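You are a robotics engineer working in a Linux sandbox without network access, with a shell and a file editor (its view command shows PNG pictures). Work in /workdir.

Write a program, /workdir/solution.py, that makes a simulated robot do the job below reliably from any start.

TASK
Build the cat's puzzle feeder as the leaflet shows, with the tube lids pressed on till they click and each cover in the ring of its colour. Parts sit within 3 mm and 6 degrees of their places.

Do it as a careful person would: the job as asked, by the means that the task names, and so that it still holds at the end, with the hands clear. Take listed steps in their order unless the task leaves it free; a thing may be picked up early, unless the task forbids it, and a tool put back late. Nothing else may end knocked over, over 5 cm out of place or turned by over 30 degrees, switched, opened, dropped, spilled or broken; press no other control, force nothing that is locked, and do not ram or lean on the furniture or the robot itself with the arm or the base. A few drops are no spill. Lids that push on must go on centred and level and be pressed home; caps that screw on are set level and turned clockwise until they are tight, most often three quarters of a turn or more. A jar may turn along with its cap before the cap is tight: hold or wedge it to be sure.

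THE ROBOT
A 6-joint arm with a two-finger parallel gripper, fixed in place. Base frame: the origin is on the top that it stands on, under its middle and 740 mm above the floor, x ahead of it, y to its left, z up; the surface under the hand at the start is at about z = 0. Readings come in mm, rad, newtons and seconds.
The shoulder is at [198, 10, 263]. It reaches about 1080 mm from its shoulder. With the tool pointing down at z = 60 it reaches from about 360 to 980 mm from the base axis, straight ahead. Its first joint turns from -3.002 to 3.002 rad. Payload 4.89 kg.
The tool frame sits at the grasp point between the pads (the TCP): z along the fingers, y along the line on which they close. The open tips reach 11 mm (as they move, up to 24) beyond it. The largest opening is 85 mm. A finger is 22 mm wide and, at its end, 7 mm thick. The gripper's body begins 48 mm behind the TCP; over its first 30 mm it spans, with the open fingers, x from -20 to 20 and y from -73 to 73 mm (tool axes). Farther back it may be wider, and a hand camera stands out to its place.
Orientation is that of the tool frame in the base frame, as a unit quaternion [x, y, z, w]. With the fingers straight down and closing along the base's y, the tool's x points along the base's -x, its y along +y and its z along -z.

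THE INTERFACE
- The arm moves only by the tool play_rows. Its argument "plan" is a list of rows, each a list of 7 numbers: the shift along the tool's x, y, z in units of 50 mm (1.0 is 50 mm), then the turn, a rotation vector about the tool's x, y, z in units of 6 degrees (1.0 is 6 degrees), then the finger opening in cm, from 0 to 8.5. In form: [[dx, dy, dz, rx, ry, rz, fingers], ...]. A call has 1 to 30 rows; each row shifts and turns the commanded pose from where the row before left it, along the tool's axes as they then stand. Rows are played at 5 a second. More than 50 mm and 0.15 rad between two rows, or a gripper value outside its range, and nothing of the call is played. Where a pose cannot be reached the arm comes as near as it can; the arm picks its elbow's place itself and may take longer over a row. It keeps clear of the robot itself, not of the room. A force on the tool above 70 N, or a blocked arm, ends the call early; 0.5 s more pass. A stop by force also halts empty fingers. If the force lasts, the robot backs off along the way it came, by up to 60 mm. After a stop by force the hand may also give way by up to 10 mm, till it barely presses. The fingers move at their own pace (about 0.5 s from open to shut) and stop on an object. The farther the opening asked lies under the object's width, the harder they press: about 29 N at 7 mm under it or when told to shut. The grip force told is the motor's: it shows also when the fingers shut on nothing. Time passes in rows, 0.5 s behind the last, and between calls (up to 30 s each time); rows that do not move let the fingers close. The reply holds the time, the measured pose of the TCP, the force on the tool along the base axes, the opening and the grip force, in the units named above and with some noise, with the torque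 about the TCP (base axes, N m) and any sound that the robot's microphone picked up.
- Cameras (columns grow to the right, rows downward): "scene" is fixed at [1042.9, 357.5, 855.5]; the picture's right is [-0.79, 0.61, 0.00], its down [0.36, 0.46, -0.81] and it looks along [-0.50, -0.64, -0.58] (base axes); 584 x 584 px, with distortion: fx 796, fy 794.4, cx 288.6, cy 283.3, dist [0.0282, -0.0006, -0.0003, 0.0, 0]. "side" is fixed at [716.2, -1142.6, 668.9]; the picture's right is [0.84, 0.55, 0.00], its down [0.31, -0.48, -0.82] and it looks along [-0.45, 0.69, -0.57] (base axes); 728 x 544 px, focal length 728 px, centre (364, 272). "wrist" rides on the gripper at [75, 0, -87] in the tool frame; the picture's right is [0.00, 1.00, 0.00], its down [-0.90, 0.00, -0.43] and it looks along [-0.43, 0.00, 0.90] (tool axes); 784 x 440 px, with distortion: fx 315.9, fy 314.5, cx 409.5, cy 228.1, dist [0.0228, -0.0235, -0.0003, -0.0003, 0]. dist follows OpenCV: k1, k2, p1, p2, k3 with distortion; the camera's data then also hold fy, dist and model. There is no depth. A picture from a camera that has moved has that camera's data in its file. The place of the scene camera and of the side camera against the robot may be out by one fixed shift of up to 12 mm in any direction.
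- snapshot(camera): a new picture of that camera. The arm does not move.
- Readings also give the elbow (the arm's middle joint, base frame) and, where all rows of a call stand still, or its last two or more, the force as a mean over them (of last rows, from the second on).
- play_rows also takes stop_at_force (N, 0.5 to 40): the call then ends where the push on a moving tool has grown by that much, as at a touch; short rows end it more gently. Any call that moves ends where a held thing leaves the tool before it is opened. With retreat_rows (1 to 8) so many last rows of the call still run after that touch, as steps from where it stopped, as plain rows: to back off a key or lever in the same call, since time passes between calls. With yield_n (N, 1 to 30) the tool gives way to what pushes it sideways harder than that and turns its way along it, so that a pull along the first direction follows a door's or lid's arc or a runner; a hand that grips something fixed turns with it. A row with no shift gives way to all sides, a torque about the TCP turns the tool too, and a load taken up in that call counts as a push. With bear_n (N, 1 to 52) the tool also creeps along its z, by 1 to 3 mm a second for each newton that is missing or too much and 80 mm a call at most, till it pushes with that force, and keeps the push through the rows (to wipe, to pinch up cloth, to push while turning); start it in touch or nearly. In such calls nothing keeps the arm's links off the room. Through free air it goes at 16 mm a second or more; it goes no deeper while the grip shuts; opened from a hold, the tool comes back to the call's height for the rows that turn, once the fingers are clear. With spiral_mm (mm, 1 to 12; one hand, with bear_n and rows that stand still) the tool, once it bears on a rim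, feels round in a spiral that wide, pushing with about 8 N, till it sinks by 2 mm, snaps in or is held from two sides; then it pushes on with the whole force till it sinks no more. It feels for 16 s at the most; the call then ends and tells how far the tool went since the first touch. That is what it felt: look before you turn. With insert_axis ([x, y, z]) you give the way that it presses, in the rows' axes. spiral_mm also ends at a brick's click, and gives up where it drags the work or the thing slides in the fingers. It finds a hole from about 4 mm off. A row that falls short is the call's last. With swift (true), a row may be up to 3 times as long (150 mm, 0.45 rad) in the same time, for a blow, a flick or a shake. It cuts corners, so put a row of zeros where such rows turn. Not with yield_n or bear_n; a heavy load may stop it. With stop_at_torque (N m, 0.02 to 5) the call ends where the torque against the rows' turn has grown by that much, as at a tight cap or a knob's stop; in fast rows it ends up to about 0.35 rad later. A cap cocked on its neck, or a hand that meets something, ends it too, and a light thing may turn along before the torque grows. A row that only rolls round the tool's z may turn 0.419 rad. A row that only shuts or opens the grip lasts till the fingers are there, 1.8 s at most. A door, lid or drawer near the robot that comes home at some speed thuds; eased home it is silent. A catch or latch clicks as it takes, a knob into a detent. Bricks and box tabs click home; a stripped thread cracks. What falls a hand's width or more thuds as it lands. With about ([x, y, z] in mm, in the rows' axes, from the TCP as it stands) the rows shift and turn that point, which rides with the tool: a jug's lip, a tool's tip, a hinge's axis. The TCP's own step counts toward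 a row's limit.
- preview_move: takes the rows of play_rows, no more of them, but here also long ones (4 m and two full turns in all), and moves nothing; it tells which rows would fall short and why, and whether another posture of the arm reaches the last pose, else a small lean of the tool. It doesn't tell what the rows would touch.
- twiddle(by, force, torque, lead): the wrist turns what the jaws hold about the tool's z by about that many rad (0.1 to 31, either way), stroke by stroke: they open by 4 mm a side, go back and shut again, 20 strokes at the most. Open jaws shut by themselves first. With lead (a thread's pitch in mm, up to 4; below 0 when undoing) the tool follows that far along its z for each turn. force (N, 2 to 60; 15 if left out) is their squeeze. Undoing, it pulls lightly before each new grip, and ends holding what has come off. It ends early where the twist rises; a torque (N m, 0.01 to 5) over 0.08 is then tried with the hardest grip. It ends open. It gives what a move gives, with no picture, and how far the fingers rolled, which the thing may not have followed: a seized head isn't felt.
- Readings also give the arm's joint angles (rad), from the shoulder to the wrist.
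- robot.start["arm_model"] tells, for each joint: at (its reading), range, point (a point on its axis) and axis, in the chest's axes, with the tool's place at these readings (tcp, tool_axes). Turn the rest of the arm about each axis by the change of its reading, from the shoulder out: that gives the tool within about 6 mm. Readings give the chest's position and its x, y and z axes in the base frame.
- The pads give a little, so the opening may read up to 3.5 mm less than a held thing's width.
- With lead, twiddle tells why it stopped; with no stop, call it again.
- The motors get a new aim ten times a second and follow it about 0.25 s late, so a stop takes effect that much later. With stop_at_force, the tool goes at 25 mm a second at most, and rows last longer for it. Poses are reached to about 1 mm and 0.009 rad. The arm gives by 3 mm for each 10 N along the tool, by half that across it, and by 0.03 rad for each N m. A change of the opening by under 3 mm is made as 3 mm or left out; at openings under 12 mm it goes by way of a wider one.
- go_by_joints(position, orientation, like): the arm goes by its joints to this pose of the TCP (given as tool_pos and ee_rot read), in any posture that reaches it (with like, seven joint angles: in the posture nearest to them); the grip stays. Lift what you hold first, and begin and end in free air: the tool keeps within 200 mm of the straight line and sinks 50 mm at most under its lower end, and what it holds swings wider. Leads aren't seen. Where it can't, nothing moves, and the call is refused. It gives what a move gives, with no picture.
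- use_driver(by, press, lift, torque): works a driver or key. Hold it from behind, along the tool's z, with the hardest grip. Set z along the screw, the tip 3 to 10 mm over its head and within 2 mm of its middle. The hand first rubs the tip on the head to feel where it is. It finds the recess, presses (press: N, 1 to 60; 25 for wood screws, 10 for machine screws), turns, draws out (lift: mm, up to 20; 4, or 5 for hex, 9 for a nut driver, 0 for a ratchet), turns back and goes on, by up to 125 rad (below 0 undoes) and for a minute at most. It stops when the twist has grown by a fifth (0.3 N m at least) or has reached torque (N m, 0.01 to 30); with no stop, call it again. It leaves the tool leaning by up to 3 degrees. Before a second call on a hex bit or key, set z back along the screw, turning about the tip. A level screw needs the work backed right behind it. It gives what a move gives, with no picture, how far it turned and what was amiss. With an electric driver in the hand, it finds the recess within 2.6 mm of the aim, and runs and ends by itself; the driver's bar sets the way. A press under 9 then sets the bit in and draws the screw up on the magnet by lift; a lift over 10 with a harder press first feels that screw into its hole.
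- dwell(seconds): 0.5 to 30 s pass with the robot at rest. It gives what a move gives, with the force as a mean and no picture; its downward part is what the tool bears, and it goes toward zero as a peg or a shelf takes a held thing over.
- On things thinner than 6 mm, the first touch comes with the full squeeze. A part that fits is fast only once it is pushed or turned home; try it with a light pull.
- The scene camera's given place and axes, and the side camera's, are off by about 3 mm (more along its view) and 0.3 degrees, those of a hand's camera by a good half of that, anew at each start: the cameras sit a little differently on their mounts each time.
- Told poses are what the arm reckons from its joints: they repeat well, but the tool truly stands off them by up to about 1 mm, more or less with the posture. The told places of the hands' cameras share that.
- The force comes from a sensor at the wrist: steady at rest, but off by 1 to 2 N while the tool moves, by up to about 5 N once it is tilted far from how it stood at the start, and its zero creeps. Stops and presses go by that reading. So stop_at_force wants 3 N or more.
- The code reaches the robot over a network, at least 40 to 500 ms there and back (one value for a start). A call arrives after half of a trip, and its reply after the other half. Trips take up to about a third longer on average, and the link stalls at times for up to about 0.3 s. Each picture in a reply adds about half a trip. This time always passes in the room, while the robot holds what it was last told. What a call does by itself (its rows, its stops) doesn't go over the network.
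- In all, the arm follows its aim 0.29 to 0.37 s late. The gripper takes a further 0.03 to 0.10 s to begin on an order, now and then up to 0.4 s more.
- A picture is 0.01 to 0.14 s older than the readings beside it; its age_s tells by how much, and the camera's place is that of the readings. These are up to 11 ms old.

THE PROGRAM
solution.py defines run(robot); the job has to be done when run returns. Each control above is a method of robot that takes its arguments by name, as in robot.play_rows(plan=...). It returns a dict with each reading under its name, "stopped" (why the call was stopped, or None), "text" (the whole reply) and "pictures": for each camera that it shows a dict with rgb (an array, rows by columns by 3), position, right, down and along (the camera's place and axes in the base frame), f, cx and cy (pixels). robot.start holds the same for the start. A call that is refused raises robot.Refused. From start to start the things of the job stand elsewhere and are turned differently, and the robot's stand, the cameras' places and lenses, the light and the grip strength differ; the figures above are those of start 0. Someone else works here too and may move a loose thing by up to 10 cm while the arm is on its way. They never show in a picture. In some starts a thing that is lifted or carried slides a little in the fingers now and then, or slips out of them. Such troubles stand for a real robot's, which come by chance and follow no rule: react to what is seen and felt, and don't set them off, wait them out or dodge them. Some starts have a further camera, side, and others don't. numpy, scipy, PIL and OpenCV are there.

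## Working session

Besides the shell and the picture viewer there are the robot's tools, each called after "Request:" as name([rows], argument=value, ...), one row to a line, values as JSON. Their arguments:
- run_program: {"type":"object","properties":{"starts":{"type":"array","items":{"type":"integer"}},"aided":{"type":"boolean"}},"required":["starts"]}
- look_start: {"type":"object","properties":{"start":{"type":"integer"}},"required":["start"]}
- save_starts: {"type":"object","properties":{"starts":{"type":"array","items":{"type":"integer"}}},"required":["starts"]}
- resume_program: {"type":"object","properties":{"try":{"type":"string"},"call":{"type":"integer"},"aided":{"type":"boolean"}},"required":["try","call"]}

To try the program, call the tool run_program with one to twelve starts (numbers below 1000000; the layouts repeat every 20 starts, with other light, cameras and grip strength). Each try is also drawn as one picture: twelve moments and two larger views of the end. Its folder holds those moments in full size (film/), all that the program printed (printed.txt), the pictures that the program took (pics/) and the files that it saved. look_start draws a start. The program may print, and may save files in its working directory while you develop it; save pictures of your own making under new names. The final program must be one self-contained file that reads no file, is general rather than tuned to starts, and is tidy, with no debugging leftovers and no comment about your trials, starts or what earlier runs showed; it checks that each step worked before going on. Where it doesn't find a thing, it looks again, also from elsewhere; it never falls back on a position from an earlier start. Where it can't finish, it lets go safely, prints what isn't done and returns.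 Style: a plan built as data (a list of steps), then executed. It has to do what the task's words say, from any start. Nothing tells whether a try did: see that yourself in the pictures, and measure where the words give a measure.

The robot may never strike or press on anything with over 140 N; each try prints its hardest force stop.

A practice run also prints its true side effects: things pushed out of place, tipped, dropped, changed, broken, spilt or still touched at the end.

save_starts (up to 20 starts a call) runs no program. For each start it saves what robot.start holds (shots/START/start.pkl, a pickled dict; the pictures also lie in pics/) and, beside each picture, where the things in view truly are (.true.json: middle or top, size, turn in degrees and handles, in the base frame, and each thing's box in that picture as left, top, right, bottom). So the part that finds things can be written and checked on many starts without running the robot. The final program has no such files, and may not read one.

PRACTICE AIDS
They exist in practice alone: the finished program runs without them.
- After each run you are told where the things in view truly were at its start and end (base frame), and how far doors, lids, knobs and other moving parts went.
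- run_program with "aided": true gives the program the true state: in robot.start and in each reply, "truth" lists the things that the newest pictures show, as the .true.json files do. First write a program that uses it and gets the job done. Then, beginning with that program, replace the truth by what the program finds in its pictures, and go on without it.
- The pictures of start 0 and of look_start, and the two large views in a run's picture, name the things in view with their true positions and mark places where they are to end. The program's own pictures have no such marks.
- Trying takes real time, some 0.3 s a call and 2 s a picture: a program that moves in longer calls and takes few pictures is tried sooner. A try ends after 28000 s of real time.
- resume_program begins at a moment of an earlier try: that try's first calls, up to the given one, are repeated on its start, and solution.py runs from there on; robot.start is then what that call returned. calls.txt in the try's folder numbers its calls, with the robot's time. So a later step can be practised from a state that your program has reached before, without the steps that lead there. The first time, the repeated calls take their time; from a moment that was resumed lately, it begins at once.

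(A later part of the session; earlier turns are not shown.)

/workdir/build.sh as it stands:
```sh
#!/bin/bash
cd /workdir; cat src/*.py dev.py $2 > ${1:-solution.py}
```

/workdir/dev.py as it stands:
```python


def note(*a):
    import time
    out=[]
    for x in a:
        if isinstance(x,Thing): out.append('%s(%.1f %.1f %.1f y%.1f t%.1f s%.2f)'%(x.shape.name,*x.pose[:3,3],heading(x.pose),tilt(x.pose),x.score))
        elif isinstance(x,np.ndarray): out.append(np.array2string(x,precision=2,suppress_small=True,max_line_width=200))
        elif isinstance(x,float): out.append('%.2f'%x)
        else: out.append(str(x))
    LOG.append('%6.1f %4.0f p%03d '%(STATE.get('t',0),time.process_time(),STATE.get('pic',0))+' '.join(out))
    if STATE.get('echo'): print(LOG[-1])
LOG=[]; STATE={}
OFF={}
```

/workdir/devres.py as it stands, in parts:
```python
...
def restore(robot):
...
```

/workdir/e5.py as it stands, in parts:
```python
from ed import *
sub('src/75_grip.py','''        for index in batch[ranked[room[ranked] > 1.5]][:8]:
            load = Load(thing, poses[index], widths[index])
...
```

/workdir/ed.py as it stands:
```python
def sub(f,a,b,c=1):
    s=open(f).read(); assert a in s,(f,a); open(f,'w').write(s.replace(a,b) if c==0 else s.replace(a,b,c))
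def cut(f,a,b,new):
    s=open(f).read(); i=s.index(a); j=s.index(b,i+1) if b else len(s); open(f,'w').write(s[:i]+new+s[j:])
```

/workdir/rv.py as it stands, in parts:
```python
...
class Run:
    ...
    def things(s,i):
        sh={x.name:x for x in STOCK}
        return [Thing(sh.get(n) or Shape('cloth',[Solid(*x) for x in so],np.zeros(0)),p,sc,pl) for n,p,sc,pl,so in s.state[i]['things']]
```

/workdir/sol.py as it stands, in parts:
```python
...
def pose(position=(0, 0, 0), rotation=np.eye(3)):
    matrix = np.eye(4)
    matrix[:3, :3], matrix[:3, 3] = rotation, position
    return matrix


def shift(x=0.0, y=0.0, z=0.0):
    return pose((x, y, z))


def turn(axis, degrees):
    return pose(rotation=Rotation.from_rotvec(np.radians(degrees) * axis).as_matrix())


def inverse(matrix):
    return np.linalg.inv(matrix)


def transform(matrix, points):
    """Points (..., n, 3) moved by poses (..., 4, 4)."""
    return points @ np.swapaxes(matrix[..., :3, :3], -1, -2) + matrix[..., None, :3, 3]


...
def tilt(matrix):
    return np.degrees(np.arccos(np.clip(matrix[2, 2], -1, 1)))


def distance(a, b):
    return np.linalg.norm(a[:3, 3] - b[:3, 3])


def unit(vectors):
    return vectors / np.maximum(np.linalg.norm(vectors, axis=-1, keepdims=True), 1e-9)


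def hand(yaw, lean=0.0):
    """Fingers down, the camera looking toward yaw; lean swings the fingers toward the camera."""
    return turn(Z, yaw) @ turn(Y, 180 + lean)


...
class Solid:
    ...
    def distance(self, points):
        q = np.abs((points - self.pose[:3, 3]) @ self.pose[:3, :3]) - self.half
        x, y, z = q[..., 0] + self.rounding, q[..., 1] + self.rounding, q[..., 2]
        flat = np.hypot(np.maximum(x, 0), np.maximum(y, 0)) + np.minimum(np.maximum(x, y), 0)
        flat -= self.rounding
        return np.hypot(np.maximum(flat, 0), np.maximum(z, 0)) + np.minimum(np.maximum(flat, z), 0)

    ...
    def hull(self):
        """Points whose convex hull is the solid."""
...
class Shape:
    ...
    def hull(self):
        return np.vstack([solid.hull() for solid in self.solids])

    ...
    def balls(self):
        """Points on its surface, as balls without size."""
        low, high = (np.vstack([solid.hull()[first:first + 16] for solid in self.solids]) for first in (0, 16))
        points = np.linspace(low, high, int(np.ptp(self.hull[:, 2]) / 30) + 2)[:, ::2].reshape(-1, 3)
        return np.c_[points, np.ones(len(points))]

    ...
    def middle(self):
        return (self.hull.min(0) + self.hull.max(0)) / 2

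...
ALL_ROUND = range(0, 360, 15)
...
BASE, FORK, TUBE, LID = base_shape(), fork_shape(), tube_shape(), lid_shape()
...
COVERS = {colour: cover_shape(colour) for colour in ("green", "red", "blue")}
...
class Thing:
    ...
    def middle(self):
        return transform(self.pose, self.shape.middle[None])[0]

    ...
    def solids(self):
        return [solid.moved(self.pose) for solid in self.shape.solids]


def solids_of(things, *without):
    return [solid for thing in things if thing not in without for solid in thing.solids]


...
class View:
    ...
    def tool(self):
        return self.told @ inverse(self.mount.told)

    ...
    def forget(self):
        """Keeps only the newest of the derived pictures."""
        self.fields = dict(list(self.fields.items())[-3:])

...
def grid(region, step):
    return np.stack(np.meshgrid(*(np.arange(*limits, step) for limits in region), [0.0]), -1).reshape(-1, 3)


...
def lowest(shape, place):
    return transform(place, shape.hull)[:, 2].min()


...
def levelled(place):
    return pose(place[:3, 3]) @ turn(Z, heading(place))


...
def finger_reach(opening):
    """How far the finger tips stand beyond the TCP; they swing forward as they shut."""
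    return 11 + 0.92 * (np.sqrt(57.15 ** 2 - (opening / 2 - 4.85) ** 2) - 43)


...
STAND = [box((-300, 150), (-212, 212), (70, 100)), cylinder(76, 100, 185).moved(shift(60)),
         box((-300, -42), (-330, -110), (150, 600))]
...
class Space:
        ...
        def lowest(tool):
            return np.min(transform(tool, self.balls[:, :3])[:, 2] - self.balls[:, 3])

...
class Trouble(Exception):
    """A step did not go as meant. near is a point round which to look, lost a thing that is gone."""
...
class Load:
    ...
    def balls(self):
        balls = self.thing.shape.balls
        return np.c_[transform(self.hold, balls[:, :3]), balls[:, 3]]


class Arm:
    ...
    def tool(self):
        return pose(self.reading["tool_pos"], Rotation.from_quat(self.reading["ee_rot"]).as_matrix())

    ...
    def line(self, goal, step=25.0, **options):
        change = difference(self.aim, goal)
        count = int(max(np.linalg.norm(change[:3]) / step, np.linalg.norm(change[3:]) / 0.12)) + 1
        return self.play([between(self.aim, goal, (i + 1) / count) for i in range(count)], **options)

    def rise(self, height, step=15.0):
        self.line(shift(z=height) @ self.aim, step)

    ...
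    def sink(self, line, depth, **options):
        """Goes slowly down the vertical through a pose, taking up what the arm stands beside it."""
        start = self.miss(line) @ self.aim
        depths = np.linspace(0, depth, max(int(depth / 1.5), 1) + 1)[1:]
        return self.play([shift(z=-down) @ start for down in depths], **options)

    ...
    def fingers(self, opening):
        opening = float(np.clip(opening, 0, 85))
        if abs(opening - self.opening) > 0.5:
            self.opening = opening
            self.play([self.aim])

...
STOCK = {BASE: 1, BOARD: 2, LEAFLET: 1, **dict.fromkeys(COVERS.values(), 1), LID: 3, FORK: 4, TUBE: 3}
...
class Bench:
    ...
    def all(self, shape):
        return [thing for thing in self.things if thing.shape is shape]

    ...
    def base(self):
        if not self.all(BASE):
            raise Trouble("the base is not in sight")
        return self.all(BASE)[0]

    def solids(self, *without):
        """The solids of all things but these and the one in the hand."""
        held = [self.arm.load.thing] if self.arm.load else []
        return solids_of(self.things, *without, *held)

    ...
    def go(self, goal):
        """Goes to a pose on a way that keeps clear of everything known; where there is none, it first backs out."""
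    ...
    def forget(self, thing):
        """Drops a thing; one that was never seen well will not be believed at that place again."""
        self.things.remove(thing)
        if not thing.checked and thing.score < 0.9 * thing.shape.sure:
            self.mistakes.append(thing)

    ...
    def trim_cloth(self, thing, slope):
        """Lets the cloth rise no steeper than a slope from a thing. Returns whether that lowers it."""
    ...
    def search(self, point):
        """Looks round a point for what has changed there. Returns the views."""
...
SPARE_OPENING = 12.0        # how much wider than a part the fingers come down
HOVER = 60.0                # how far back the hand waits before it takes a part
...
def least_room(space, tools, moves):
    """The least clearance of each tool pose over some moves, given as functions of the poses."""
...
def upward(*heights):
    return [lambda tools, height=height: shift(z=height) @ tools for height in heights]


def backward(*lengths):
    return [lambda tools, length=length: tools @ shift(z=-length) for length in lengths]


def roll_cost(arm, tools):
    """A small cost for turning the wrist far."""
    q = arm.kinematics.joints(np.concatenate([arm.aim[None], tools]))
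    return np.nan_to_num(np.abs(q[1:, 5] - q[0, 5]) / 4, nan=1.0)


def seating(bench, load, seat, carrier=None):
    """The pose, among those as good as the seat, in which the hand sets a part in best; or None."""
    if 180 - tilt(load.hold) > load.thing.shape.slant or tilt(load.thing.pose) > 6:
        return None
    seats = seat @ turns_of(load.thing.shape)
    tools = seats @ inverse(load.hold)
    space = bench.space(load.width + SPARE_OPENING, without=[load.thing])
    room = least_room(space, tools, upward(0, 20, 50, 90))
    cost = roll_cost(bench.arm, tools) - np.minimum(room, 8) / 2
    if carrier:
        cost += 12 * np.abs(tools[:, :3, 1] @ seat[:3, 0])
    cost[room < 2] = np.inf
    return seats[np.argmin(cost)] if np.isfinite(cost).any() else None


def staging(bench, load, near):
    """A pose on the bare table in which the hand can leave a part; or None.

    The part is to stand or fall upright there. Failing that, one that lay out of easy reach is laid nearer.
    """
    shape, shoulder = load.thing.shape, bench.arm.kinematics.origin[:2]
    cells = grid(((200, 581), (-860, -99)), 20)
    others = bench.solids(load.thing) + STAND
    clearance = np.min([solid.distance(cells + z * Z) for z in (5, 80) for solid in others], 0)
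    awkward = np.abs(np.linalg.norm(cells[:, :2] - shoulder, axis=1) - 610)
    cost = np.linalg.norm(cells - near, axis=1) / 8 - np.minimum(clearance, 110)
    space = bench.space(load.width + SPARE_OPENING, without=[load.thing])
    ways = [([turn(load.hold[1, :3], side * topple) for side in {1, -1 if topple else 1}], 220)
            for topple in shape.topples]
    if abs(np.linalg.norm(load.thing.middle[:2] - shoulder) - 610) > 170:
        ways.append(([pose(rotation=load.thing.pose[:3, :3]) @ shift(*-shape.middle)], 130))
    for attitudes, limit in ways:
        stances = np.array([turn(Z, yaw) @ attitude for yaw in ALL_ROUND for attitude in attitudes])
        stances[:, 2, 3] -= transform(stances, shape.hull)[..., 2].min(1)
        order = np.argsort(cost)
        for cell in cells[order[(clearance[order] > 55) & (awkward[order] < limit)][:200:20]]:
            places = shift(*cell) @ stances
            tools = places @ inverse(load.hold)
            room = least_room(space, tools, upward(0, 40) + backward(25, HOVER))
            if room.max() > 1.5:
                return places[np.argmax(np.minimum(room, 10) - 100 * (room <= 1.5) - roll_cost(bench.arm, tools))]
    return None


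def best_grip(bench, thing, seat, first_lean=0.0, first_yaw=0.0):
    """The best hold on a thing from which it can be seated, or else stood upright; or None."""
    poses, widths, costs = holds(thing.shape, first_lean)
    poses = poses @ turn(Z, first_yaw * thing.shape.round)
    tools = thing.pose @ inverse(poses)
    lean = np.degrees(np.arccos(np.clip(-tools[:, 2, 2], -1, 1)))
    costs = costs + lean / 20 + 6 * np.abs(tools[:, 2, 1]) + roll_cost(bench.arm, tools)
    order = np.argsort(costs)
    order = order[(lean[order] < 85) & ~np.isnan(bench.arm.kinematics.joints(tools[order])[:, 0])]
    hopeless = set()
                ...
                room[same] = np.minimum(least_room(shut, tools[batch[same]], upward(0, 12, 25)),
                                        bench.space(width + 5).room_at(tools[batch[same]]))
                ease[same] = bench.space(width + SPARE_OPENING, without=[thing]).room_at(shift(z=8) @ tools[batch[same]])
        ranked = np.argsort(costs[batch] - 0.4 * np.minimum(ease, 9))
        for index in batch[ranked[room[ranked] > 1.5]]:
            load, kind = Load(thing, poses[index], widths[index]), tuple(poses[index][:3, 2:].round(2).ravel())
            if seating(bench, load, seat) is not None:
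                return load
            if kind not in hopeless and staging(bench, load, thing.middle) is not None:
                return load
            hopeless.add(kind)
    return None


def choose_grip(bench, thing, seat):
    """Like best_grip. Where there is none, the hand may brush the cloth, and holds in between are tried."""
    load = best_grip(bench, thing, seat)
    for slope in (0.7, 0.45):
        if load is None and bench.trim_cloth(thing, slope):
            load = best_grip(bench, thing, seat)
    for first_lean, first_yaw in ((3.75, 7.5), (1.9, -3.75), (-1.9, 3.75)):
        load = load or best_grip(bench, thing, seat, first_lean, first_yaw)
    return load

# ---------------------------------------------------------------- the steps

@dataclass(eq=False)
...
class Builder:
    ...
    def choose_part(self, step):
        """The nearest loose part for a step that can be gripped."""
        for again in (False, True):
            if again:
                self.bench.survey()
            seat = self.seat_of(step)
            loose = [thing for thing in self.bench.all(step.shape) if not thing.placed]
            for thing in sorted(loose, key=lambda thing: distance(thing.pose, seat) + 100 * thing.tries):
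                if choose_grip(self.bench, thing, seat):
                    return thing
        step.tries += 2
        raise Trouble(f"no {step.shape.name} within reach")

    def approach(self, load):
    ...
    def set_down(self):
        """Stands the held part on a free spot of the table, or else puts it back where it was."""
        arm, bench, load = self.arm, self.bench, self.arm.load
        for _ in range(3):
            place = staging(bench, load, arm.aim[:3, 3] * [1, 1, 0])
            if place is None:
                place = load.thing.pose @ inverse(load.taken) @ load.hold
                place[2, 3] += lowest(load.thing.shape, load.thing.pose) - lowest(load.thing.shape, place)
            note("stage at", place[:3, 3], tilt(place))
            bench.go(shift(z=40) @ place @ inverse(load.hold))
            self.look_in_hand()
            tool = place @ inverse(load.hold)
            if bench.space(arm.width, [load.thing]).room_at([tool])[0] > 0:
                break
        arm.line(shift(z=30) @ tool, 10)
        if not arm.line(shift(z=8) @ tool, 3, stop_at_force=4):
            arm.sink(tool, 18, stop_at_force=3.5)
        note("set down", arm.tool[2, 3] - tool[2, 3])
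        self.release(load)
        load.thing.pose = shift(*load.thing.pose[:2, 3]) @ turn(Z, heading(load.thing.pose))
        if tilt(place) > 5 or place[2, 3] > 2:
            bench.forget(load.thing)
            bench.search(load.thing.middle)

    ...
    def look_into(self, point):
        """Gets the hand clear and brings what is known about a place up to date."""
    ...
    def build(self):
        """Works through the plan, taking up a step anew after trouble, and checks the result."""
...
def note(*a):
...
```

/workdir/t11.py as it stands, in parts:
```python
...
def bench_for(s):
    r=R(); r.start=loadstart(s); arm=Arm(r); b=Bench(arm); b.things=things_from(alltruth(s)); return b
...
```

View /workdir/tmp/a.png

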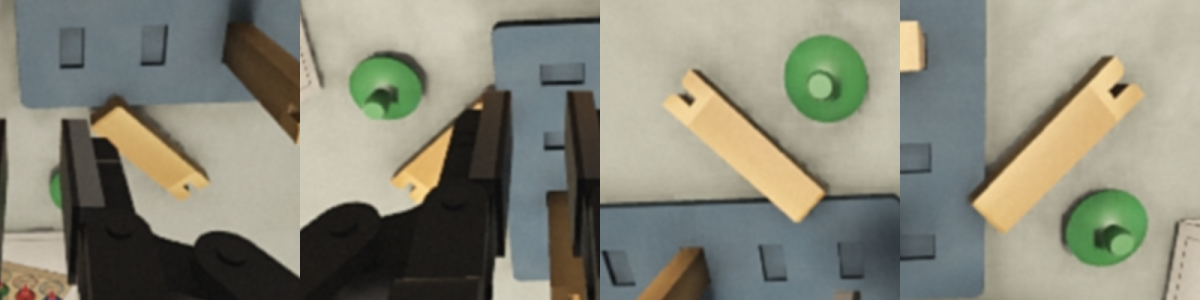

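```bash
cd /workdir; export OMP_NUM_THREADS=1; python3 - <<'E'
from ed import *
f='src/75_grip.py'
cut(f,'def staging(','def best_grip(','''def staging(bench, load, near, or_lying):
    """A pose on the bare table in which the hand can leave a part; or None.

    The part is to stand or fall upright there. Failing that, it may be laid down as it lay, but
    within easy reach and with its top toward the robot.
    """
    shape, shoulder = load.thing.shape, bench.arm.kinematics.origin
    cells = grid(((200, 581), (-860, -99)), 20)
    others = bench.solids(load.thing) + STAND
    clearance = np.min([solid.distance(cells + z * Z) for z in (5, 80) for solid in others], 0)
    awkward = np.abs(np.linalg.norm((cells - shoulder)[:, :2], axis=1) - 610)
    order = np.argsort(np.linalg.norm(cells - near, axis=1) / 8 - np.minimum(clearance, 110))
    space = bench.space(load.width + SPARE_OPENING, without=[load.thing])
    ways = [([turn(load.hold[1, :3], angle) for angle in {topple, -topple}], 220, 0) for topple in shape.topples]
    if or_lying:
        ways.append(([pose(rotation=load.thing.pose[:3, :3]) @ shift(*-shape.middle)], 130, 8))
    for attitudes, limit, facing in ways:
        stances = np.array([turn(Z, yaw) @ attitude for yaw in ALL_ROUND for attitude in attitudes])
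        stances[:, 2, 3] -= transform(stances, shape.hull)[..., 2].min(1)
        for cell in cells[order[(clearance[order] > 55) & (awkward[order] < limit)][:200:20]]:
            places = shift(*cell) @ stances
            tools = places @ inverse(load.hold)
            room = least_room(space, tools, upward(0, 40) + backward(25, HOVER))
            cost = roll_cost(bench.arm, tools) - np.minimum(room, 10)
            cost += facing * places[:, :2, 2] @ unit((cell - shoulder)[:2])
            if room.max() > 1.5:
                return places[np.argmin(np.where(room > 1.5, cost, np.inf))]
    return None


''')
sub(f,'''def best_grip(bench, thing, seat, first_lean=0.0, first_yaw=0.0):
    """The best hold on a thing from which it can be seated, or else stood upright; or None."""''','''def best_grip(bench, thing, seat, first_lean=0.0, first_yaw=0.0, or_lying=False):
    """The best hold on a thing from which it can be seated, or else left on the table; or None."""''')
sub(f,"staging(bench, load, thing.middle) is not None","staging(bench, load, thing.middle, or_lying) is not None")
cut(f,'def choose_grip',None,'''def choose_grip(bench, thing, seat):
    """Like best_grip. Where there is none, the hand may brush the cloth, holds in between
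    are tried, and at last the thing may be just laid elsewhere."""
    load = best_grip(bench, thing, seat)
    for slope in (0.7, 0.45):
        if load is None and bench.trim_cloth(thing, slope):
            load = best_grip(bench, thing, seat)
    for or_lying in (False, True):
        for first_lean, first_yaw in ((0, 0), (3.75, 7.5), (1.9, -3.75), (-1.9, 3.75))[not or_lying:]:
            load = load or best_grip(bench, thing, seat, first_lean, first_yaw, or_lying)
    return load
''')
sub('src/80_build.py',"place = staging(bench, load, arm.aim[:3, 3] * [1, 1, 0])","place = staging(bench, load, arm.aim[:3, 3] * [1, 1, 0], or_lying=True)")
E
./build.sh sol.py; cat > t49.py <<'E'
from rv import *
from t11 import bench_for
import time,sys
r=Run(25,109); b=bench_for(9); T=r.things(70); b.things=T; b.cloth=[t for t in T if t.shape.name=='cloth'][0]
th=[t for t in T if t.shape is FORK and not t.placed][0]; seat=b.base.pose@shift(93,40,6)
def solve(th,seat):
    out=[]
    for k in range(5):
        t0=time.time(); L=choose_grip(b,th,seat)
        if L is None: return out+['NONE %.0fs'%(time.time()-t0)]
        if seating(b,L,seat) is not None: return out+['seat']
        P=staging(b,L,th.middle*[1,1,0],True); out.append('t%d/%.0fs'%(tilt(P),time.time()-t0))
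        th.pose=P if tilt(P)>65 else levelled(P)@shift(z=-P[2,3])
    return out+['LOOP']
print(solve(th,seat))
rng=np.random.default_rng(int(sys.argv[1])); T.remove(th); import collections; C=collections.Counter()
for i in range(40):
    sh,rest,seat=[(FORK,turn(Y,90),seat),(FORK,turn(X,90),seat),(TUBE,turn(X,90)@turn(Z,30),b.base.pose@shift(-62,40,54)),(COVERS['red'],turn(X,122),b.base.pose@shift(0,-42,17)),(LID,turn(X,180),b.base.pose@shift(0,40,122))][i%5]
    while True:
        P=shift(rng.uniform(140,600),rng.uniform(-980,-100))@turn(Z,rng.uniform(0,360))@rest@shift(*-sh.middle); P[2,3]-=lowest(sh,P)
        th=Thing(sh,P); pts=transform(P,sh.balls[:,:3])
        if min(s.distance(pts).min() for s in solids_of(T)+STAND)>1: break
    b.things=T+[th]; m=th.middle.round(); d=min(s.distance(pts).min() for s in solids_of(T)+STAND); o=solve(th,seat); C[sh.name,o[-1][:4],len(o)]+=1
    if o[-1]!='seat': print(sh.name,i%5,m,'gap %.0f'%d,o,flush=True)
print(sorted(C.items()))
E
python3 t49.py 1 > tmp/o1 & python3 t49.py 2 > tmp/o2; wait; cat tmp/o1 tmp/o2
```

```text
['t92/11s', 't0/0s', 'seat']
red cover 3 [ 582. -342.   19.] gap 19 ['NONE 5s']
red cover 3 [ 556. -965.   19.] gap 129 ['NONE 0s']
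fork 0 [ 175. -133.    8.] gap 13 ['NONE 0s']
red cover 3 [ 211. -531.   19.] gap 5 ['NONE 6s']
[(('fork', 'NONE', 1), 1), (('fork', 'seat', 2), 10), (('fork', 'seat', 3), 5), (('lid', 'seat', 2), 8), (('red cover', 'NONE', 1), 3), (('red cover', 'seat', 2), 5), (('tube', 'seat', 2), 8)]
['t92/11s', 't0/0s', 'seat']
fork 1 [ 226. -931.   15.] gap 20 ['NONE 0s']
red cover 3 [ 425. -536.   19.] gap 7 ['NONE 6s']
red cover 3 [ 381. -974.   19.] gap 4 ['NONE 1s']
fork 1 [ 164. -121.   15.] gap 10 ['NONE 0s']
lid 4 [ 585. -941.    7.] gap 151 ['NONE 0s']
fork 0 [ 141. -182.    8.] gap 9 ['NONE 0s']
red cover 3 [ 582. -355.   19.] gap 31 ['NONE 4s']
lid 4 [ 583. -968.    7.] gap 162 ['NONE 0s']
[(('fork', 'NONE', 1), 3), (('fork', 'seat', 2), 10), (('fork', 'seat', 3), 3), (('lid', 'NONE', 1), 2), (('lid', 'seat', 2), 5), (('lid', 'seat', 3), 1), (('red cover', 'NONE', 1), 3), (('red cover', 'seat', 2), 5), (('tube', 'seat', 2), 8)]
```

```bash
cd /workdir; python3 - <<'E'
import glob,re,collections,pickle,numpy as np
C=collections.Counter(); n=0
for d in sorted(glob.glob('runs/01[5-9]_*')+glob.glob('runs/02*')):
    try: L=open(d+'/log.txt').read().splitlines()
    except: continue
    n+=1
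    for i,l in enumerate(L):
        m=re.search(r'TROUBLE the (.*) slipped out',l)
        if m:
            st=[x for x in L[max(i-3,0):i] if 'STOPPED' in x]; z=re.findall(r'\[(.*)\]',st[-1])[0].split() if st else ['?']*3
            f=[x for x in L[i:i+25] if 'found '+m[1]+' '+m[1] in x]
            g=re.search(r'\(([-\d.]+) ([-\d.]+) ([-\d.]+) y\S+ t([\d.]+)',f[0]) if f else None
            if g and z[0]!='?': print(m[1],'h',z[2][:3],'roll %.0f'%np.hypot(float(g[1])-float(z[0]),float(g[2])-float(z[1])),'z',g[3],'t',g[4][:-2],end=' | ')
            else: print(m[1],'?',end=' | ')
            C[m[1]]+=1
print(); print(n,C)
E
```

```text
tube h 219 roll 122 z 18.8 t 90 | lid ? | tube h 180 roll 99 z 30.8 t 90 | fork h 189 roll 20 z 20.0 t 89 | lid h 172 roll 10 z 12.7 t 0 | lid h 87. roll 58 z -0.1 t 9 | tube ? | fork h 254 roll 90 z 7.9 t 89 | lid h 178 roll 11 z 12.3 t 0 | lid h 121 roll 40 z 0.3 t 0 | lid h 87. roll 22 z 0.5 t 0 | lid h 87. roll 85 z 13.3 t 180 | fork h 248 roll 1 z 6.5 t 0 | fork h 228 roll 100 z 6.3 t 89 | lid h 88. roll 17 z 0.2 t 0 | lid h 166 roll 36 z 7.7 t 20 | fork h 255 roll 33 z 7.8 t 89 | fork h 140 roll 18 z 0.2 t 0 | tube h 255 roll 58 z 18.9 t 90 | fork h 149 roll 2 z 6.3 t 0 | fork h 261 roll 78 z 8.6 t 89 | tube h 180 roll 43 z 0.5 t 0 | lid h 87. roll 52 z 0.1 t 0 | fork h 263 roll 60 z 19.3 t 94 | fork h 341 roll 107 z 8.2 t 89 | tube h 218 roll 30 z 0.6 t 0 | tube h 173 roll 144 z 16.6 t 87 | 
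39 Counter({'lid': 10, 'fork': 10, 'tube': 7})
```

```bash
cd /workdir; export OMP_NUM_THREADS=1; cat > t50.py <<'E'
from rv import *
from t11 import bench_for
import time,sys,collections
rng=np.random.default_rng(int(sys.argv[1])); C=collections.Counter(); cases=[]
runs=sorted(glob.glob('runs/02[23]_*'))[int(sys.argv[1])%2::2]
for d in runs:
  n,s=map(int,re.findall(r'\d+',d)); r=Run(n,s); b=bench_for(s%20)
  P0=[p for p in range(1,len(r.state)) if r.state[p]['hold'] and 'cover' not in r.state[p]['hold'][0]]
  for i in range(14):
    p=rng.choice(P0); st=r.state[p]; T=r.things(p); b.things=T; b.cloth=[t for t in T if t.shape.name=='cloth'][0]
    sh={x.name:x for x in STOCK}[st['hold'][0]]; th=[t for t in b.all(sh) if not t.placed][st['held']]; T.remove(th)
    seat=b.base.pose@{FORK:shift(93,40,6),TUBE:shift(62,40,54),LID:shift(62,40,122)}[sh]
    rest={FORK:[turn(Y,90),turn(Y,90),turn(X,90)],TUBE:[turn(X,90)@turn(Z,a) for a in (30,-30,0)],LID:[pose(),pose(),turn(X,180)]}[sh][rng.integers(3)]
    S=solids_of(T)+STAND; dense=np.vstack([np.linspace(x.hull()[:16],x.hull()[16:],9).reshape(-1,3) for x in sh.solids])
    gap=lambda P: min(x.distance(transform(P,dense)).min() for x in S)
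    for _ in range(200):
        at=th.middle+(seat[:3,3]-th.middle)*rng.uniform(0,1)+rng.normal(0,45,3)
        P=shift(*at[:2])@turn(Z,rng.uniform(0,360))@rest@shift(*-sh.middle); P[2,3]-=lowest(sh,P)
        for z in (0,12,24):
            if gap(shift(z=z+.5)@P)>0: break
        else: continue
        P=shift(z=z+.5)@P
        if z and min(x.distance(Thing(sh,P).middle*[1,1,0]+(z-3)*Z) for x in S)>0: continue
        break
    else: continue
    a=rng.uniform(0,7); mv=shift(2*np.cos(a),2*np.sin(a))
    for _ in range(rng.integers(25) if not z else 0):
        if gap(mv@P)<0: break
        P=mv@P
    th=Thing(sh,P); T.append(th); t0=time.time(); L=choose_grip(b,th,seat); C[sh.name,z,L is not None]+=1
    if L is None:
        near=sorted((round(min(x.distance(transform(P,dense)).min() for x in t.solids)),t.shape.name) for t in T if t is not th and t.solids)[:3]
        print(n,s,p,sh.name,th.middle.round(),'t%.0f'%tilt(P),near,flush=True); cases.append((n,s,p,sh.name,P))
print(sorted(C.items())); pickle.dump(cases,open('tmp/nogrip%s.pkl'%sys.argv[1],'wb'))
E
timeout 560 python3 t50.py 1 > tmp/o1 2>&1 & timeout 560 python3 t50.py 2 > tmp/o2 2>&1; wait; cat tmp/o1 tmp/o2 | cut -c1-250
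```

```text
22 14 100 lid [ 264. -491.   31.] t0 [(0, 'base'), (0, 'fork'), (11, 'fork')]
22 16 69 lid [ 326. -478.   31.] t0 [(0, 'fork'), (1, 'base'), (3, 'fork')]
22 16 32 fork [ 356. -764.    9.] t90 [(0, 'board'), (0, 'red cover'), (38, 'base')]
22 16 33 fork [ 370. -799.   16.] t90 [(0, 'board'), (24, 'red cover'), (87, 'base')]
23 101 40 fork [ 584. -786.   16.] t90 [(30, 'green cover'), (99, 'board'), (120, 'blue cover')]
23 14 73 lid [ 282. -499.   31.] t0 [(0, 'base'), (0, 'fork'), (2, 'fork')]
[(('fork', 0, False), 3), (('fork', 0, True), 5), (('fork', 12, True), 5), (('fork', 24, True), 24), (('lid', 0, True), 19), (('lid', 12, True), 8), (('lid', 24, False), 3), (('lid', 24, True), 3), (('tube', 0, True), 5), (('tube', 12, True), 17), ((
23 102 19 fork [ 162. -881.    9.] t90 [(1, 'fork'), (40, 'leaflet'), (71, 'board')]
23 104 27 fork [ 230. -460.   16.] t90 [(2, 'base'), (17, 'board'), (60, 'tube')]
[(('fork', 0, False), 2), (('fork', 0, True), 9), (('fork', 12, True), 5), (('fork', 24, True), 11), (('lid', 0, True), 15), (('lid', 12, True), 17), (('lid', 24, True), 2), (('tube', 0, True), 11), (('tube', 12, True), 19), (('tube', 24, True), 7)]
```

```bash
cd /workdir; export OMP_NUM_THREADS=1; python3 - <<'E'
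from ed import *
f='src/75_grip.py'
sub(f,'''def seating(''','''def awkwardness(bench, points):
    """How much nearer or farther than the arm likes best some points lie."""
    return np.abs(np.linalg.norm((points - bench.arm.kinematics.origin)[:, :2], axis=1) - 610)


def seating(''')
sub(f,"    awkward = np.abs(np.linalg.norm((cells - shoulder)[:, :2], axis=1) - 610)\n","    awkward = awkwardness(bench, cells)\n")
s=open(f).read()+'''

def dragging(bench, thing):
    """Two tool poses between which the shut finger tips draw a low thing toward the open; or None."""
    body = transform(thing.pose, thing.shape.balls[:, :3])
    if np.ptp(body[:, 2]) > 60:
        return None
    walls = [solid for solid in bench.solids(thing) + STAND if solid.hull()[:, 2].max() > body[:, 2].min() + 6]
    pulls = np.array([turn(Z, yaw)[:3, :3] @ (50 * X) for yaw in ALL_ROUND])
    gaps = np.min([wall.distance(body + np.linspace(0, pulls, 9)[:, :, None]).min(-1) for wall in walls], 0)
    gain = np.minimum(gaps[-1], 45) - np.maximum(awkwardness(bench, thing.middle + pulls), 130) / 2
    order = np.argsort(-gain)
    overhead = transform(thing.pose, np.outer([1, 0.6, 1.4], thing.shape.middle)) + 300 * Z
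    backs = overhead - np.outer(np.min([solid.distance(overhead) for solid in thing.solids], 0), Z)
    tools = np.array([shift(*back) @ hand(yaw, lean) @ shift(11 * np.sign(lean), 0, -finger_reach(0))
                      for lean in (0, 15, -15, 30, -30, 45, -45) for back in backs for yaw in ALL_ROUND])
    space = bench.space(0.0, without=[thing])
    for pull in pulls[order[gaps.min(0)[order] > min(gaps[0, 0], 2) - 2]][:5]:
        moves = [lambda tools, share=share: shift(*share * pull) @ tools for share in (0.3, 0.6, 1)]
        free = np.flatnonzero(least_room(space, tools, upward(0, 20, 50) + moves) > 2)
        if len(free):
            first = free[:12][np.argmin(roll_cost(bench.arm, tools[free[:12]]))]
            return tools[first], shift(*pull) @ tools[first]
    return None
'''
open(f,'w').write(s)
f='src/80_build.py'
sub(f,'''        step.tries += 2
        raise Trouble(f"no {step.shape.name} within reach")
''','''        for thing in loose:
            if ends := dragging(self.bench, thing):
                self.drag(*ends)
                raise Trouble(f"the {step.shape.name} had to be drawn into the open", thing.middle, thing)
        step.tries += 2
        raise Trouble(f"no {step.shape.name} within reach")

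    def drag(self, start, end):
        """Sets the shut finger tips on a part and draws it along."""
        arm = self.arm
        arm.fingers(0)
        self.bench.go(shift(z=50) @ start)
        arm.line(shift(z=10) @ start, 8)
        if arm.sink(start, 16, stop_at_force=4):
            pressed = shift(z=arm.tool[2, 3] - start[2, 3] - 2.5)
            arm.line(pressed @ start)
            note("drag", np.array(arm.reading["ft_force"]), arm.tool[:3, 3] - start[:3, 3])
            arm.line(pressed @ end, 4, stop_at_force=15)
            note("dragged", np.array(arm.reading["ft_force"]), arm.tool[:3, 3] - end[:3, 3])
        arm.rise(50, 8)
''')
E
./build.sh sol.py; python3 - <<'E'
from sol import *
for lean in (30,-30):
    T=hand(0,lean)@shift(11*np.sign(lean),0,-finger_reach(0)); print(transform(T,np.array([[11,0,finger_reach(0)],[-11,0,finger_reach(0)]])).round(1))
E
cat > t51.py <<'E'
from rv import *
from t11 import bench_for
for k in '12':
  for n,s,p,name,P in pickle.load(open('tmp/nogrip%s.pkl'%k,'rb')):
    r=Run(n,s); b=bench_for(s%20); st=r.state[p]; T=r.things(p); b.things=T; b.cloth=[t for t in T if t.shape.name=='cloth'][0]
    sh={x.name:x for x in STOCK}[name]; th=[t for t in b.all(sh) if not t.placed][st['held']]; th.pose=P
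    seat=b.base.pose@{FORK:shift(93,40,6),TUBE:shift(62,40,54),LID:shift(62,40,122)}[sh]; out=[]
    for i in range(4):
        e=dragging(b,th)
        if e is None: out.append('NODRAG'); break
        d=(e[1]-e[0])[:3,3]; th.pose=shift(*d)@th.pose; out.append((d[:2].round().tolist(),round(180-tilt(e[0]))))
        if choose_grip(b,th,seat): out.append('grip'); break
    print(n,s,p,name,out,flush=True)
E
python3 t51.py; cat mkres.py
```

```text
[[-19.1   0.   11. ]
 [  0.    0.    0. ]]
[[ 0.   0.   0. ]
 [19.1  0.  11. ]]
22 14 100 lid ['NODRAG']
22 16 69 lid ['NODRAG']
22 16 32 fork [([-35.0, 35.0], 0), ([-48.0, 13.0], 0), 'grip']
22 16 33 fork [([-13.0, 48.0], 0), ([-25.0, 43.0], 0), ([-35.0, 35.0], 0), 'grip']
23 101 40 fork [([-43.0, -25.0], 15), ([-25.0, 43.0], 15), 'grip']
23 14 73 lid ['NODRAG']
23 102 19 fork [([13.0, 48.0], 15), ([0.0, 50.0], 15), ([0.0, 50.0], 15), ([13.0, 48.0], 15)]
23 104 27 fork [([-35.0, -35.0], 0), 'grip']
"""mkres.py N START PIC script.py : builds solution.py that restores the state at picture PIC of a run"""
import sys,glob,pickle,base64,subprocess,re
n,s,pic=map(int,sys.argv[1:4]); d=glob.glob(f'runs/{n:03d}_start{s}')[0]
st=pickle.load(open(d+'/state.pkl','rb'))[pic-1]; st.pop('truth',None)
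calls=[l.split() for l in open(d+'/calls.txt')]
call=[int(c[0]) for c in calls if c[-1]=='snapshot' or 'snapshot' in c][pic-1]
from common import load
s0=pickle.load(open(d+'/model.pkl','rb')) if glob.glob(d+'/model.pkl') else load(s)
st['start']={k:s0[k] for k in ('arm_model','chest position')}
st['width']=pickle.load(open(d+'/widths.pkl','rb'))[pic-1]
blob=base64.b64encode(pickle.dumps(st)).decode()
open('tmp/res.py','w').write(f'BLOB={blob!r}\n'+open('devres.py').read()+open(sys.argv[4]).read())
subprocess.run('cat devrun.py tmp/res.py > tmp/res2.py; ./build.sh solution.py tmp/res2.py',shell=True)
print('try',d.split('/')[-1],'call',call)
```

```bash
cd /workdir; cat devres.py; cat x4.py | head -30
```

```text
import pickle,base64
def restore(robot):
    st=pickle.loads(base64.b64decode(BLOB))
    r=dict(robot.dwell(seconds=0.5)); r.update(st['start']); r['pictures']=robot.r.snapshot(camera='wrist')['pictures']
    robot.start=r; b=Builder(robot); a=b.arm
    a.mount=Mount(*st['mount']); a.aim=st['aim']; sh={x.name:x for x in STOCK}
    b.bench.things=[Thing(sh.get(n) or Shape('cloth',[Solid(*x) for x in so],np.zeros(0)),p,sc,pl) for n,p,sc,pl,so in st['things']]
    b.bench.surveys=1; b.bench.cloth=([t for t in b.bench.things if t.shape.name=='cloth']+[b.bench.cloth])[0]; b.bench.cloth.shape.recess=200
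    a.opening=st.get('opening',st['width'])
    b.steps=make_plan(st.get('rings',('green','red','blue')))
    for s in b.steps:
        for t in b.bench.all(s.shape):
            if t.placed and distance(t.pose,b.bench.base.pose@s.seat)<10: s.part=t
    if st['hold']:
        n,h=st['hold']; t=[t for t in b.bench.all(sh[n]) if not t.placed]
        t=t[st['held']] if 'held' in st else max(t,key=lambda t:t.score*0+LASTGRIP(t))
        w=min((p[0] for p in sh[n].pinches),key=lambda w:abs(w-st['width']))
        a.load=Load(t,h,w,h); a.opening=w-9
    return b
def LASTGRIP(t): return 0
def _run(robot):
    b=restore(robot); arm=b.arm; step=b.next_step(); load=arm.load; entry=step.shape.entry
    seat=seating(b.bench,load,b.seat_of(step)); spin=inverse(b.seat_of(step))@seat; views=[]
    tool=b.aim_at(step,spin,views); tool=b.aim_at(step,spin,views)
    hold=load.hold.copy(); foot=tool@hold; rng=np.random.default_rng(0); R=[]
    def off(): return (inverse(foot)@arm.tool@hold)[:3,3]
    def sink(line,depth,**o):
        start=shift(*(line@hold-arm.tool@hold)[:2,3])@arm.aim
        return arm.play([shift(z=-d)@start for d in np.linspace(0,depth,max(int(depth/1.5),1)+1)[1:]],**o)
    for i in range(130):
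        e=rng.uniform(-2.2,2.2,2); line=shift(*(foot[:2,:2]@e))@tool
        arm.line(shift(z=entry+4)@line,8)
        t=sink(line,11,stop_at_force=4); o1=off(); o2=None; f=None
        if t and o1[2]<entry-0.6:
            for k in range(4):
                arm.play([shift(z=-1.3)@arm.aim]*2); f=np.r_[arm.reading['ft_force'],arm.reading['ft_torque']]
                if f[2]>8: break
            o2=off()
        R.append((e,t,o1,o2,f)); note('HOP',e,t,o1,o2,f)
        arm.line(shift(z=entry+4)@line,5)
        if i%10==9:
            arm.line(shift(z=entry+12)@tool,5); b.look_in_hand(); note('DRIFT',(inverse(hold)@load.hold)[:3,3],np.degrees(difference(hold,load.hold)[3:]))
    pickle.dump(R,open('hops.pkl','wb'))
```

```bash
cd /workdir; export OMP_NUM_THREADS=1; cat > x5.py <<'E'
def _run(robot):
    b=restore(robot); bench=b.bench
    for th in [t for t in bench.all(FORK) if not t.placed]+bench.all(LID)[:1]+bench.all(COVERS['green']):
        before=th.pose.copy(); e=dragging(bench,th); note('PLAN',th,None if e is None else (e[1]-e[0])[:3,3])
        if e is None: continue
        b.drag(*e); m=th.middle; bench.forget(th); b.look_into(m)
    b.steps=b.steps[:4]; b.build()
E
python3 mkres.py 25 109 69 x5.py
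```

```text
try 025_start109 call 202
```

Request:
resume_program(try="025_start109", call=202, aided=true)

```text
start 109: the program ran to its end; ended at 780 s after 119 calls; force stops 0; side effects: none; picture: runs/026_start109/film.png
truly, at the start (base frame, mm): puzzle feeder base middle [322.0, -454.0, 12.0], turned 86.0 degrees; bamboo fork middle [518.0, -856.0, 58.0], turned -135.0 degrees; bamboo fork middle [305.0, -765.0, 64.0], turned 90.0 degrees; bamboo fork middle [305.0, -705.0, 64.0], turned 90.0 degrees; bamboo fork middle [492.0, -595.0, 58.0], turned -46.0 degrees; treat tube middle [545.0, -297.0, 39.0], turned -68.0 degrees; treat tube middle [312.0, -145.0, 45.0], turned 85.0 degrees; treat tube middle [236.0, -165.0, 39.0], turned -10.0 degrees; blue well cover middle [331.0, -937.0, 20.0], turned 92.0 degrees; red well cover middle [389.0, -650.0, 26.0], turned 90.0 degrees; green well cover middle [176.0, -654.0, 20.0], turned -178.0 degrees; tube lid middle [332.0, -257.0, 19.0], turned -155.0 degrees; tube lid middle [409.0, -212.0, 19.0], turned -108.0 degrees; tube lid middle [377.0, -11.0, 15.0], turned 133.0 degrees; puzzle feeder leaflet middle [23.0, -446.0, 133.0], turned 91.0 degrees; feeder fork board middle [345.0, -735.0, 6.0], turned 90.0 degrees
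truly, at the end (base frame, mm): puzzle feeder base middle [322.0, -454.0, 12.0], turned 86.0 degrees; bamboo fork middle [285.0, -420.0, 64.0], turned -94.0 degrees; bamboo fork middle [275.0, -544.0, 64.0], turned 86.0 degrees; bamboo fork middle [289.0, -358.0, 64.0], turned -94.0 degrees; bamboo fork middle [280.0, -481.0, 64.0], turned -95.0 degrees; treat tube middle [545.0, -297.0, 39.0], turned -68.0 degrees; treat tube middle [312.0, -145.0, 45.0], turned 85.0 degrees; treat tube middle [236.0, -165.0, 39.0], turned -10.0 degrees; blue well cover middle [331.0, -937.0, 20.0], turned 92.0 degrees; red well cover middle [389.0, -650.0, 26.0], turned 90.0 degrees; green well cover middle [183.0, -616.0, 20.0], turned -177.0 degrees; tube lid middle [332.0, -257.0, 19.0], turned -155.0 degrees; tube lid middle [392.0, -302.0, 13.0], turned -7.0 degrees; tube lid middle [377.0, -11.0, 15.0], turned 133.0 degrees; feeder fork board middle [345.0, -735.0, 6.0], turned 90.0 degrees; puzzle feeder leaflet middle [23.0, -446.0, 133.0], turned 91.0 degrees
```

```bash
cd /workdir; grep "PLAN\|drag\|found\|TROUBLE\|STEP\|stage\|grip" runs/026_start109/log.txt | cut -c1-150
```

```text
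 502.3    1 p000 PLAN fork(256.2 -667.4 19.3 y-15.6 t93.0 s0.78) [-35.36 -35.36   0.  ]
 513.4    1 p000 drag [-0.2 -0.1  4.9] [ 0.45 -1.12 -0.82]
 516.8    1 p000 dragged [0.3 0.1 0.2] [ 0.9  -0.76 -3.22]
 544.8    6 p004 found fork fork(243.0 -677.3 8.4 y-6.5 t90.1 s0.82)
 544.8    6 p004 PLAN fork(283.9 -420.8 6.1 y86.2 t0.0 s0.82) None
 544.8    6 p004 PLAN lid(408.6 -211.9 12.6 y-0.0 t0.0 s0.84) [ 43.3 -25.    0. ]
 562.1    6 p004 drag [-0.1 -0.2  0.6] [ 0.44 -0.15 -2.66]
 565.5    6 p004 dragged [-0.3 -0.1  0. ] [-0.16  0.55 -3.06]
 591.5   10 p008 found lid lid(392.5 -300.8 7.5 y-0.2 t17.0 s0.82)
 591.5   11 p008 PLAN green cover(171.7 -652.9 0.2 y-0.2 t0.0 s0.79) [12.94 48.3   0.  ]
 607.4   11 p008 drag [-1.9  0.9  4.8] [ 0.09 -0.53  0.37]
 610.8   11 p008 dragged [-0.6 -4.   7.5] [ 0.25 -1.92  0.27]
 637.9   12 p012 found green cover green cover(182.7 -616.3 0.2 y-0.5 t0.2 s0.81)
 637.9   13 p012 STEP fork 3 1
 669.8   14 p017 STEP fork 4 1
 685.4   16 p019 grip fork(243.1 -677.7 9.0 y56.4 t90.4 s0.80) lean 0.45 rel 90.00 hold [-69.5    0.    18.18]
 694.2   16 p020 stage at [ 560. -180.    0.] 0.00
 730.4   20 p023 grip fork(560.9 -179.9 0.3 y-149.3 t0.0 s0.74) lean 0.00 rel 0.00 hold [  0.     0.   111.94]
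```

```bash
cd /workdir; cp -r src tmp/src_027; ./build.sh solution.py tmp/inj.py; python3 -c "import ast;ast.parse(open('solution.py').read())"
```

```text
(no output)
```

Request:
run_program(starts=[108,109], aided=true)

```text
start 108: the program ran to its end; ended at 1339 s after 585 calls; force stops 0; side effects: none; picture: runs/027_start108/film.png
truly, at the start (base frame, mm): puzzle feeder base middle [341.0, -513.0, 12.0], turned 90.0 degrees; bamboo fork middle [118.0, -883.0, 58.0], turned 146.0 degrees; bamboo fork middle [305.0, -815.0, 64.0], turned 90.0 degrees; bamboo fork middle [305.0, -755.0, 64.0], turned 90.0 degrees; bamboo fork middle [193.0, -719.0, 58.0], turned -49.0 degrees; treat tube middle [342.0, -281.0, 45.0], turned 95.0 degrees; treat tube middle [335.0, -193.0, 45.0], turned 95.0 degrees; treat tube middle [327.0, -105.0, 45.0], turned 95.0 degrees; blue well cover middle [282.0, -992.0, 20.0], turned -173.0 degrees; red well cover middle [389.0, -700.0, 26.0], turned 90.0 degrees; green well cover middle [389.0, -870.0, 26.0], turned 90.0 degrees; tube lid middle [484.0, -320.0, 13.0], turned 155.0 degrees; tube lid middle [495.0, -426.0, 7.0], turned -80.0 degrees; tube lid middle [470.0, 7.0, 7.0], turned 66.0 degrees; puzzle feeder leaflet middle [28.0, -502.0, 133.0], turned 93.0 degrees; feeder tube board middle [373.0, -190.0, 6.0], turned 95.0 degrees
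truly, at the end (base frame, mm): puzzle feeder base middle [341.0, -513.0, 12.0], turned 90.0 degrees; bamboo fork middle [301.0, -420.0, 64.0], turned 90.0 degrees; bamboo fork middle [301.0, -482.0, 64.0], turned 90.0 degrees; bamboo fork middle [302.0, -606.0, 64.0], turned 90.0 degrees; bamboo fork middle [301.0, -544.0, 64.0], turned -90.0 degrees; treat tube middle [302.0, -575.0, 93.0], turned 90.0 degrees; treat tube middle [302.0, -513.0, 93.0], turned 90.0 degrees; treat tube middle [328.0, -105.0, 45.0], turned 95.0 degrees; blue well cover middle [384.0, -591.0, 37.0], turned 155.0 degrees; red well cover middle [384.0, -513.0, 37.0], turned 122.0 degrees; green well cover middle [382.0, -435.0, 37.0], turned 84.0 degrees; tube lid middle [302.0, -513.0, 128.0], turned -76.0 degrees; tube lid middle [302.0, -575.0, 128.0], turned -35.0 degrees; tube lid middle [470.0, 7.0, 7.0], turned 66.0 degrees
the base has moved
the tube slipped out
fork 1 is not in its seat
fork 2 is not in its seat
fork 3 is not in its seat
fork 4 is not in its seat
tube 1 is not in its seat
no fork within reach
no fork within reach
no fork within reach
the base has moved
not done: fork 4
not done: tube 3
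not done: lid 3

start 109: the program ran to its end; ended at 945 s after 471 calls; force stops 0; side effects: none; picture: runs/027_start109/film.png
truly, at the start (base frame, mm): puzzle feeder base middle [322.0, -454.0, 12.0], turned 86.0 degrees; bamboo fork middle [518.0, -856.0, 58.0], turned -135.0 degrees; bamboo fork middle [305.0, -765.0, 64.0], turned 90.0 degrees; bamboo fork middle [305.0, -705.0, 64.0], turned 90.0 degrees; bamboo fork middle [492.0, -595.0, 58.0], turned -46.0 degrees; treat tube middle [545.0, -297.0, 39.0], turned -68.0 degrees; treat tube middle [312.0, -145.0, 45.0], turned 85.0 degrees; treat tube middle [236.0, -165.0, 39.0], turned -10.0 degrees; blue well cover middle [331.0, -937.0, 20.0], turned 92.0 degrees; red well cover middle [389.0, -650.0, 26.0], turned 90.0 degrees; green well cover middle [176.0, -654.0, 20.0], turned -178.0 degrees; tube lid middle [332.0, -257.0, 19.0], turned -155.0 degrees; tube lid middle [409.0, -212.0, 19.0], turned -108.0 degrees; tube lid middle [377.0, -11.0, 15.0], turned 133.0 degrees; puzzle feeder leaflet middle [23.0, -446.0, 133.0], turned 91.0 degrees; feeder fork board middle [345.0, -735.0, 6.0], turned 90.0 degrees
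truly, at the end (base frame, mm): puzzle feeder base middle [322.0, -454.0, 12.0], turned 86.0 degrees; bamboo fork middle [289.0, -358.0, 64.0], turned -94.0 degrees; bamboo fork middle [284.0, -420.0, 64.0], turned -94.0 degrees; bamboo fork middle [275.0, -543.0, 64.0], turned 86.0 degrees; bamboo fork middle [280.0, -482.0, 64.0], turned -95.0 degrees; treat tube middle [277.0, -513.0, 93.0], turned -94.0 degrees; treat tube middle [283.0, -451.0, 93.0], turned 86.0 degrees; treat tube middle [287.0, -389.0, 93.0], turned 86.0 degrees; blue well cover middle [359.0, -535.0, 37.0], turned 60.0 degrees; red well cover middle [364.0, -458.0, 37.0], turned -19.0 degrees; green well cover middle [369.0, -379.0, 37.0], turned 148.0 degrees; tube lid middle [277.0, -513.0, 128.0], turned -105.0 degrees; tube lid middle [283.0, -451.0, 128.0], turned 105.0 degrees; tube lid middle [287.0, -389.0, 128.0], turned 129.0 degrees; feeder fork board middle [345.0, -734.0, 6.0], turned 90.0 degrees
the base has moved
the base has moved
the base has moved
the base has moved
```

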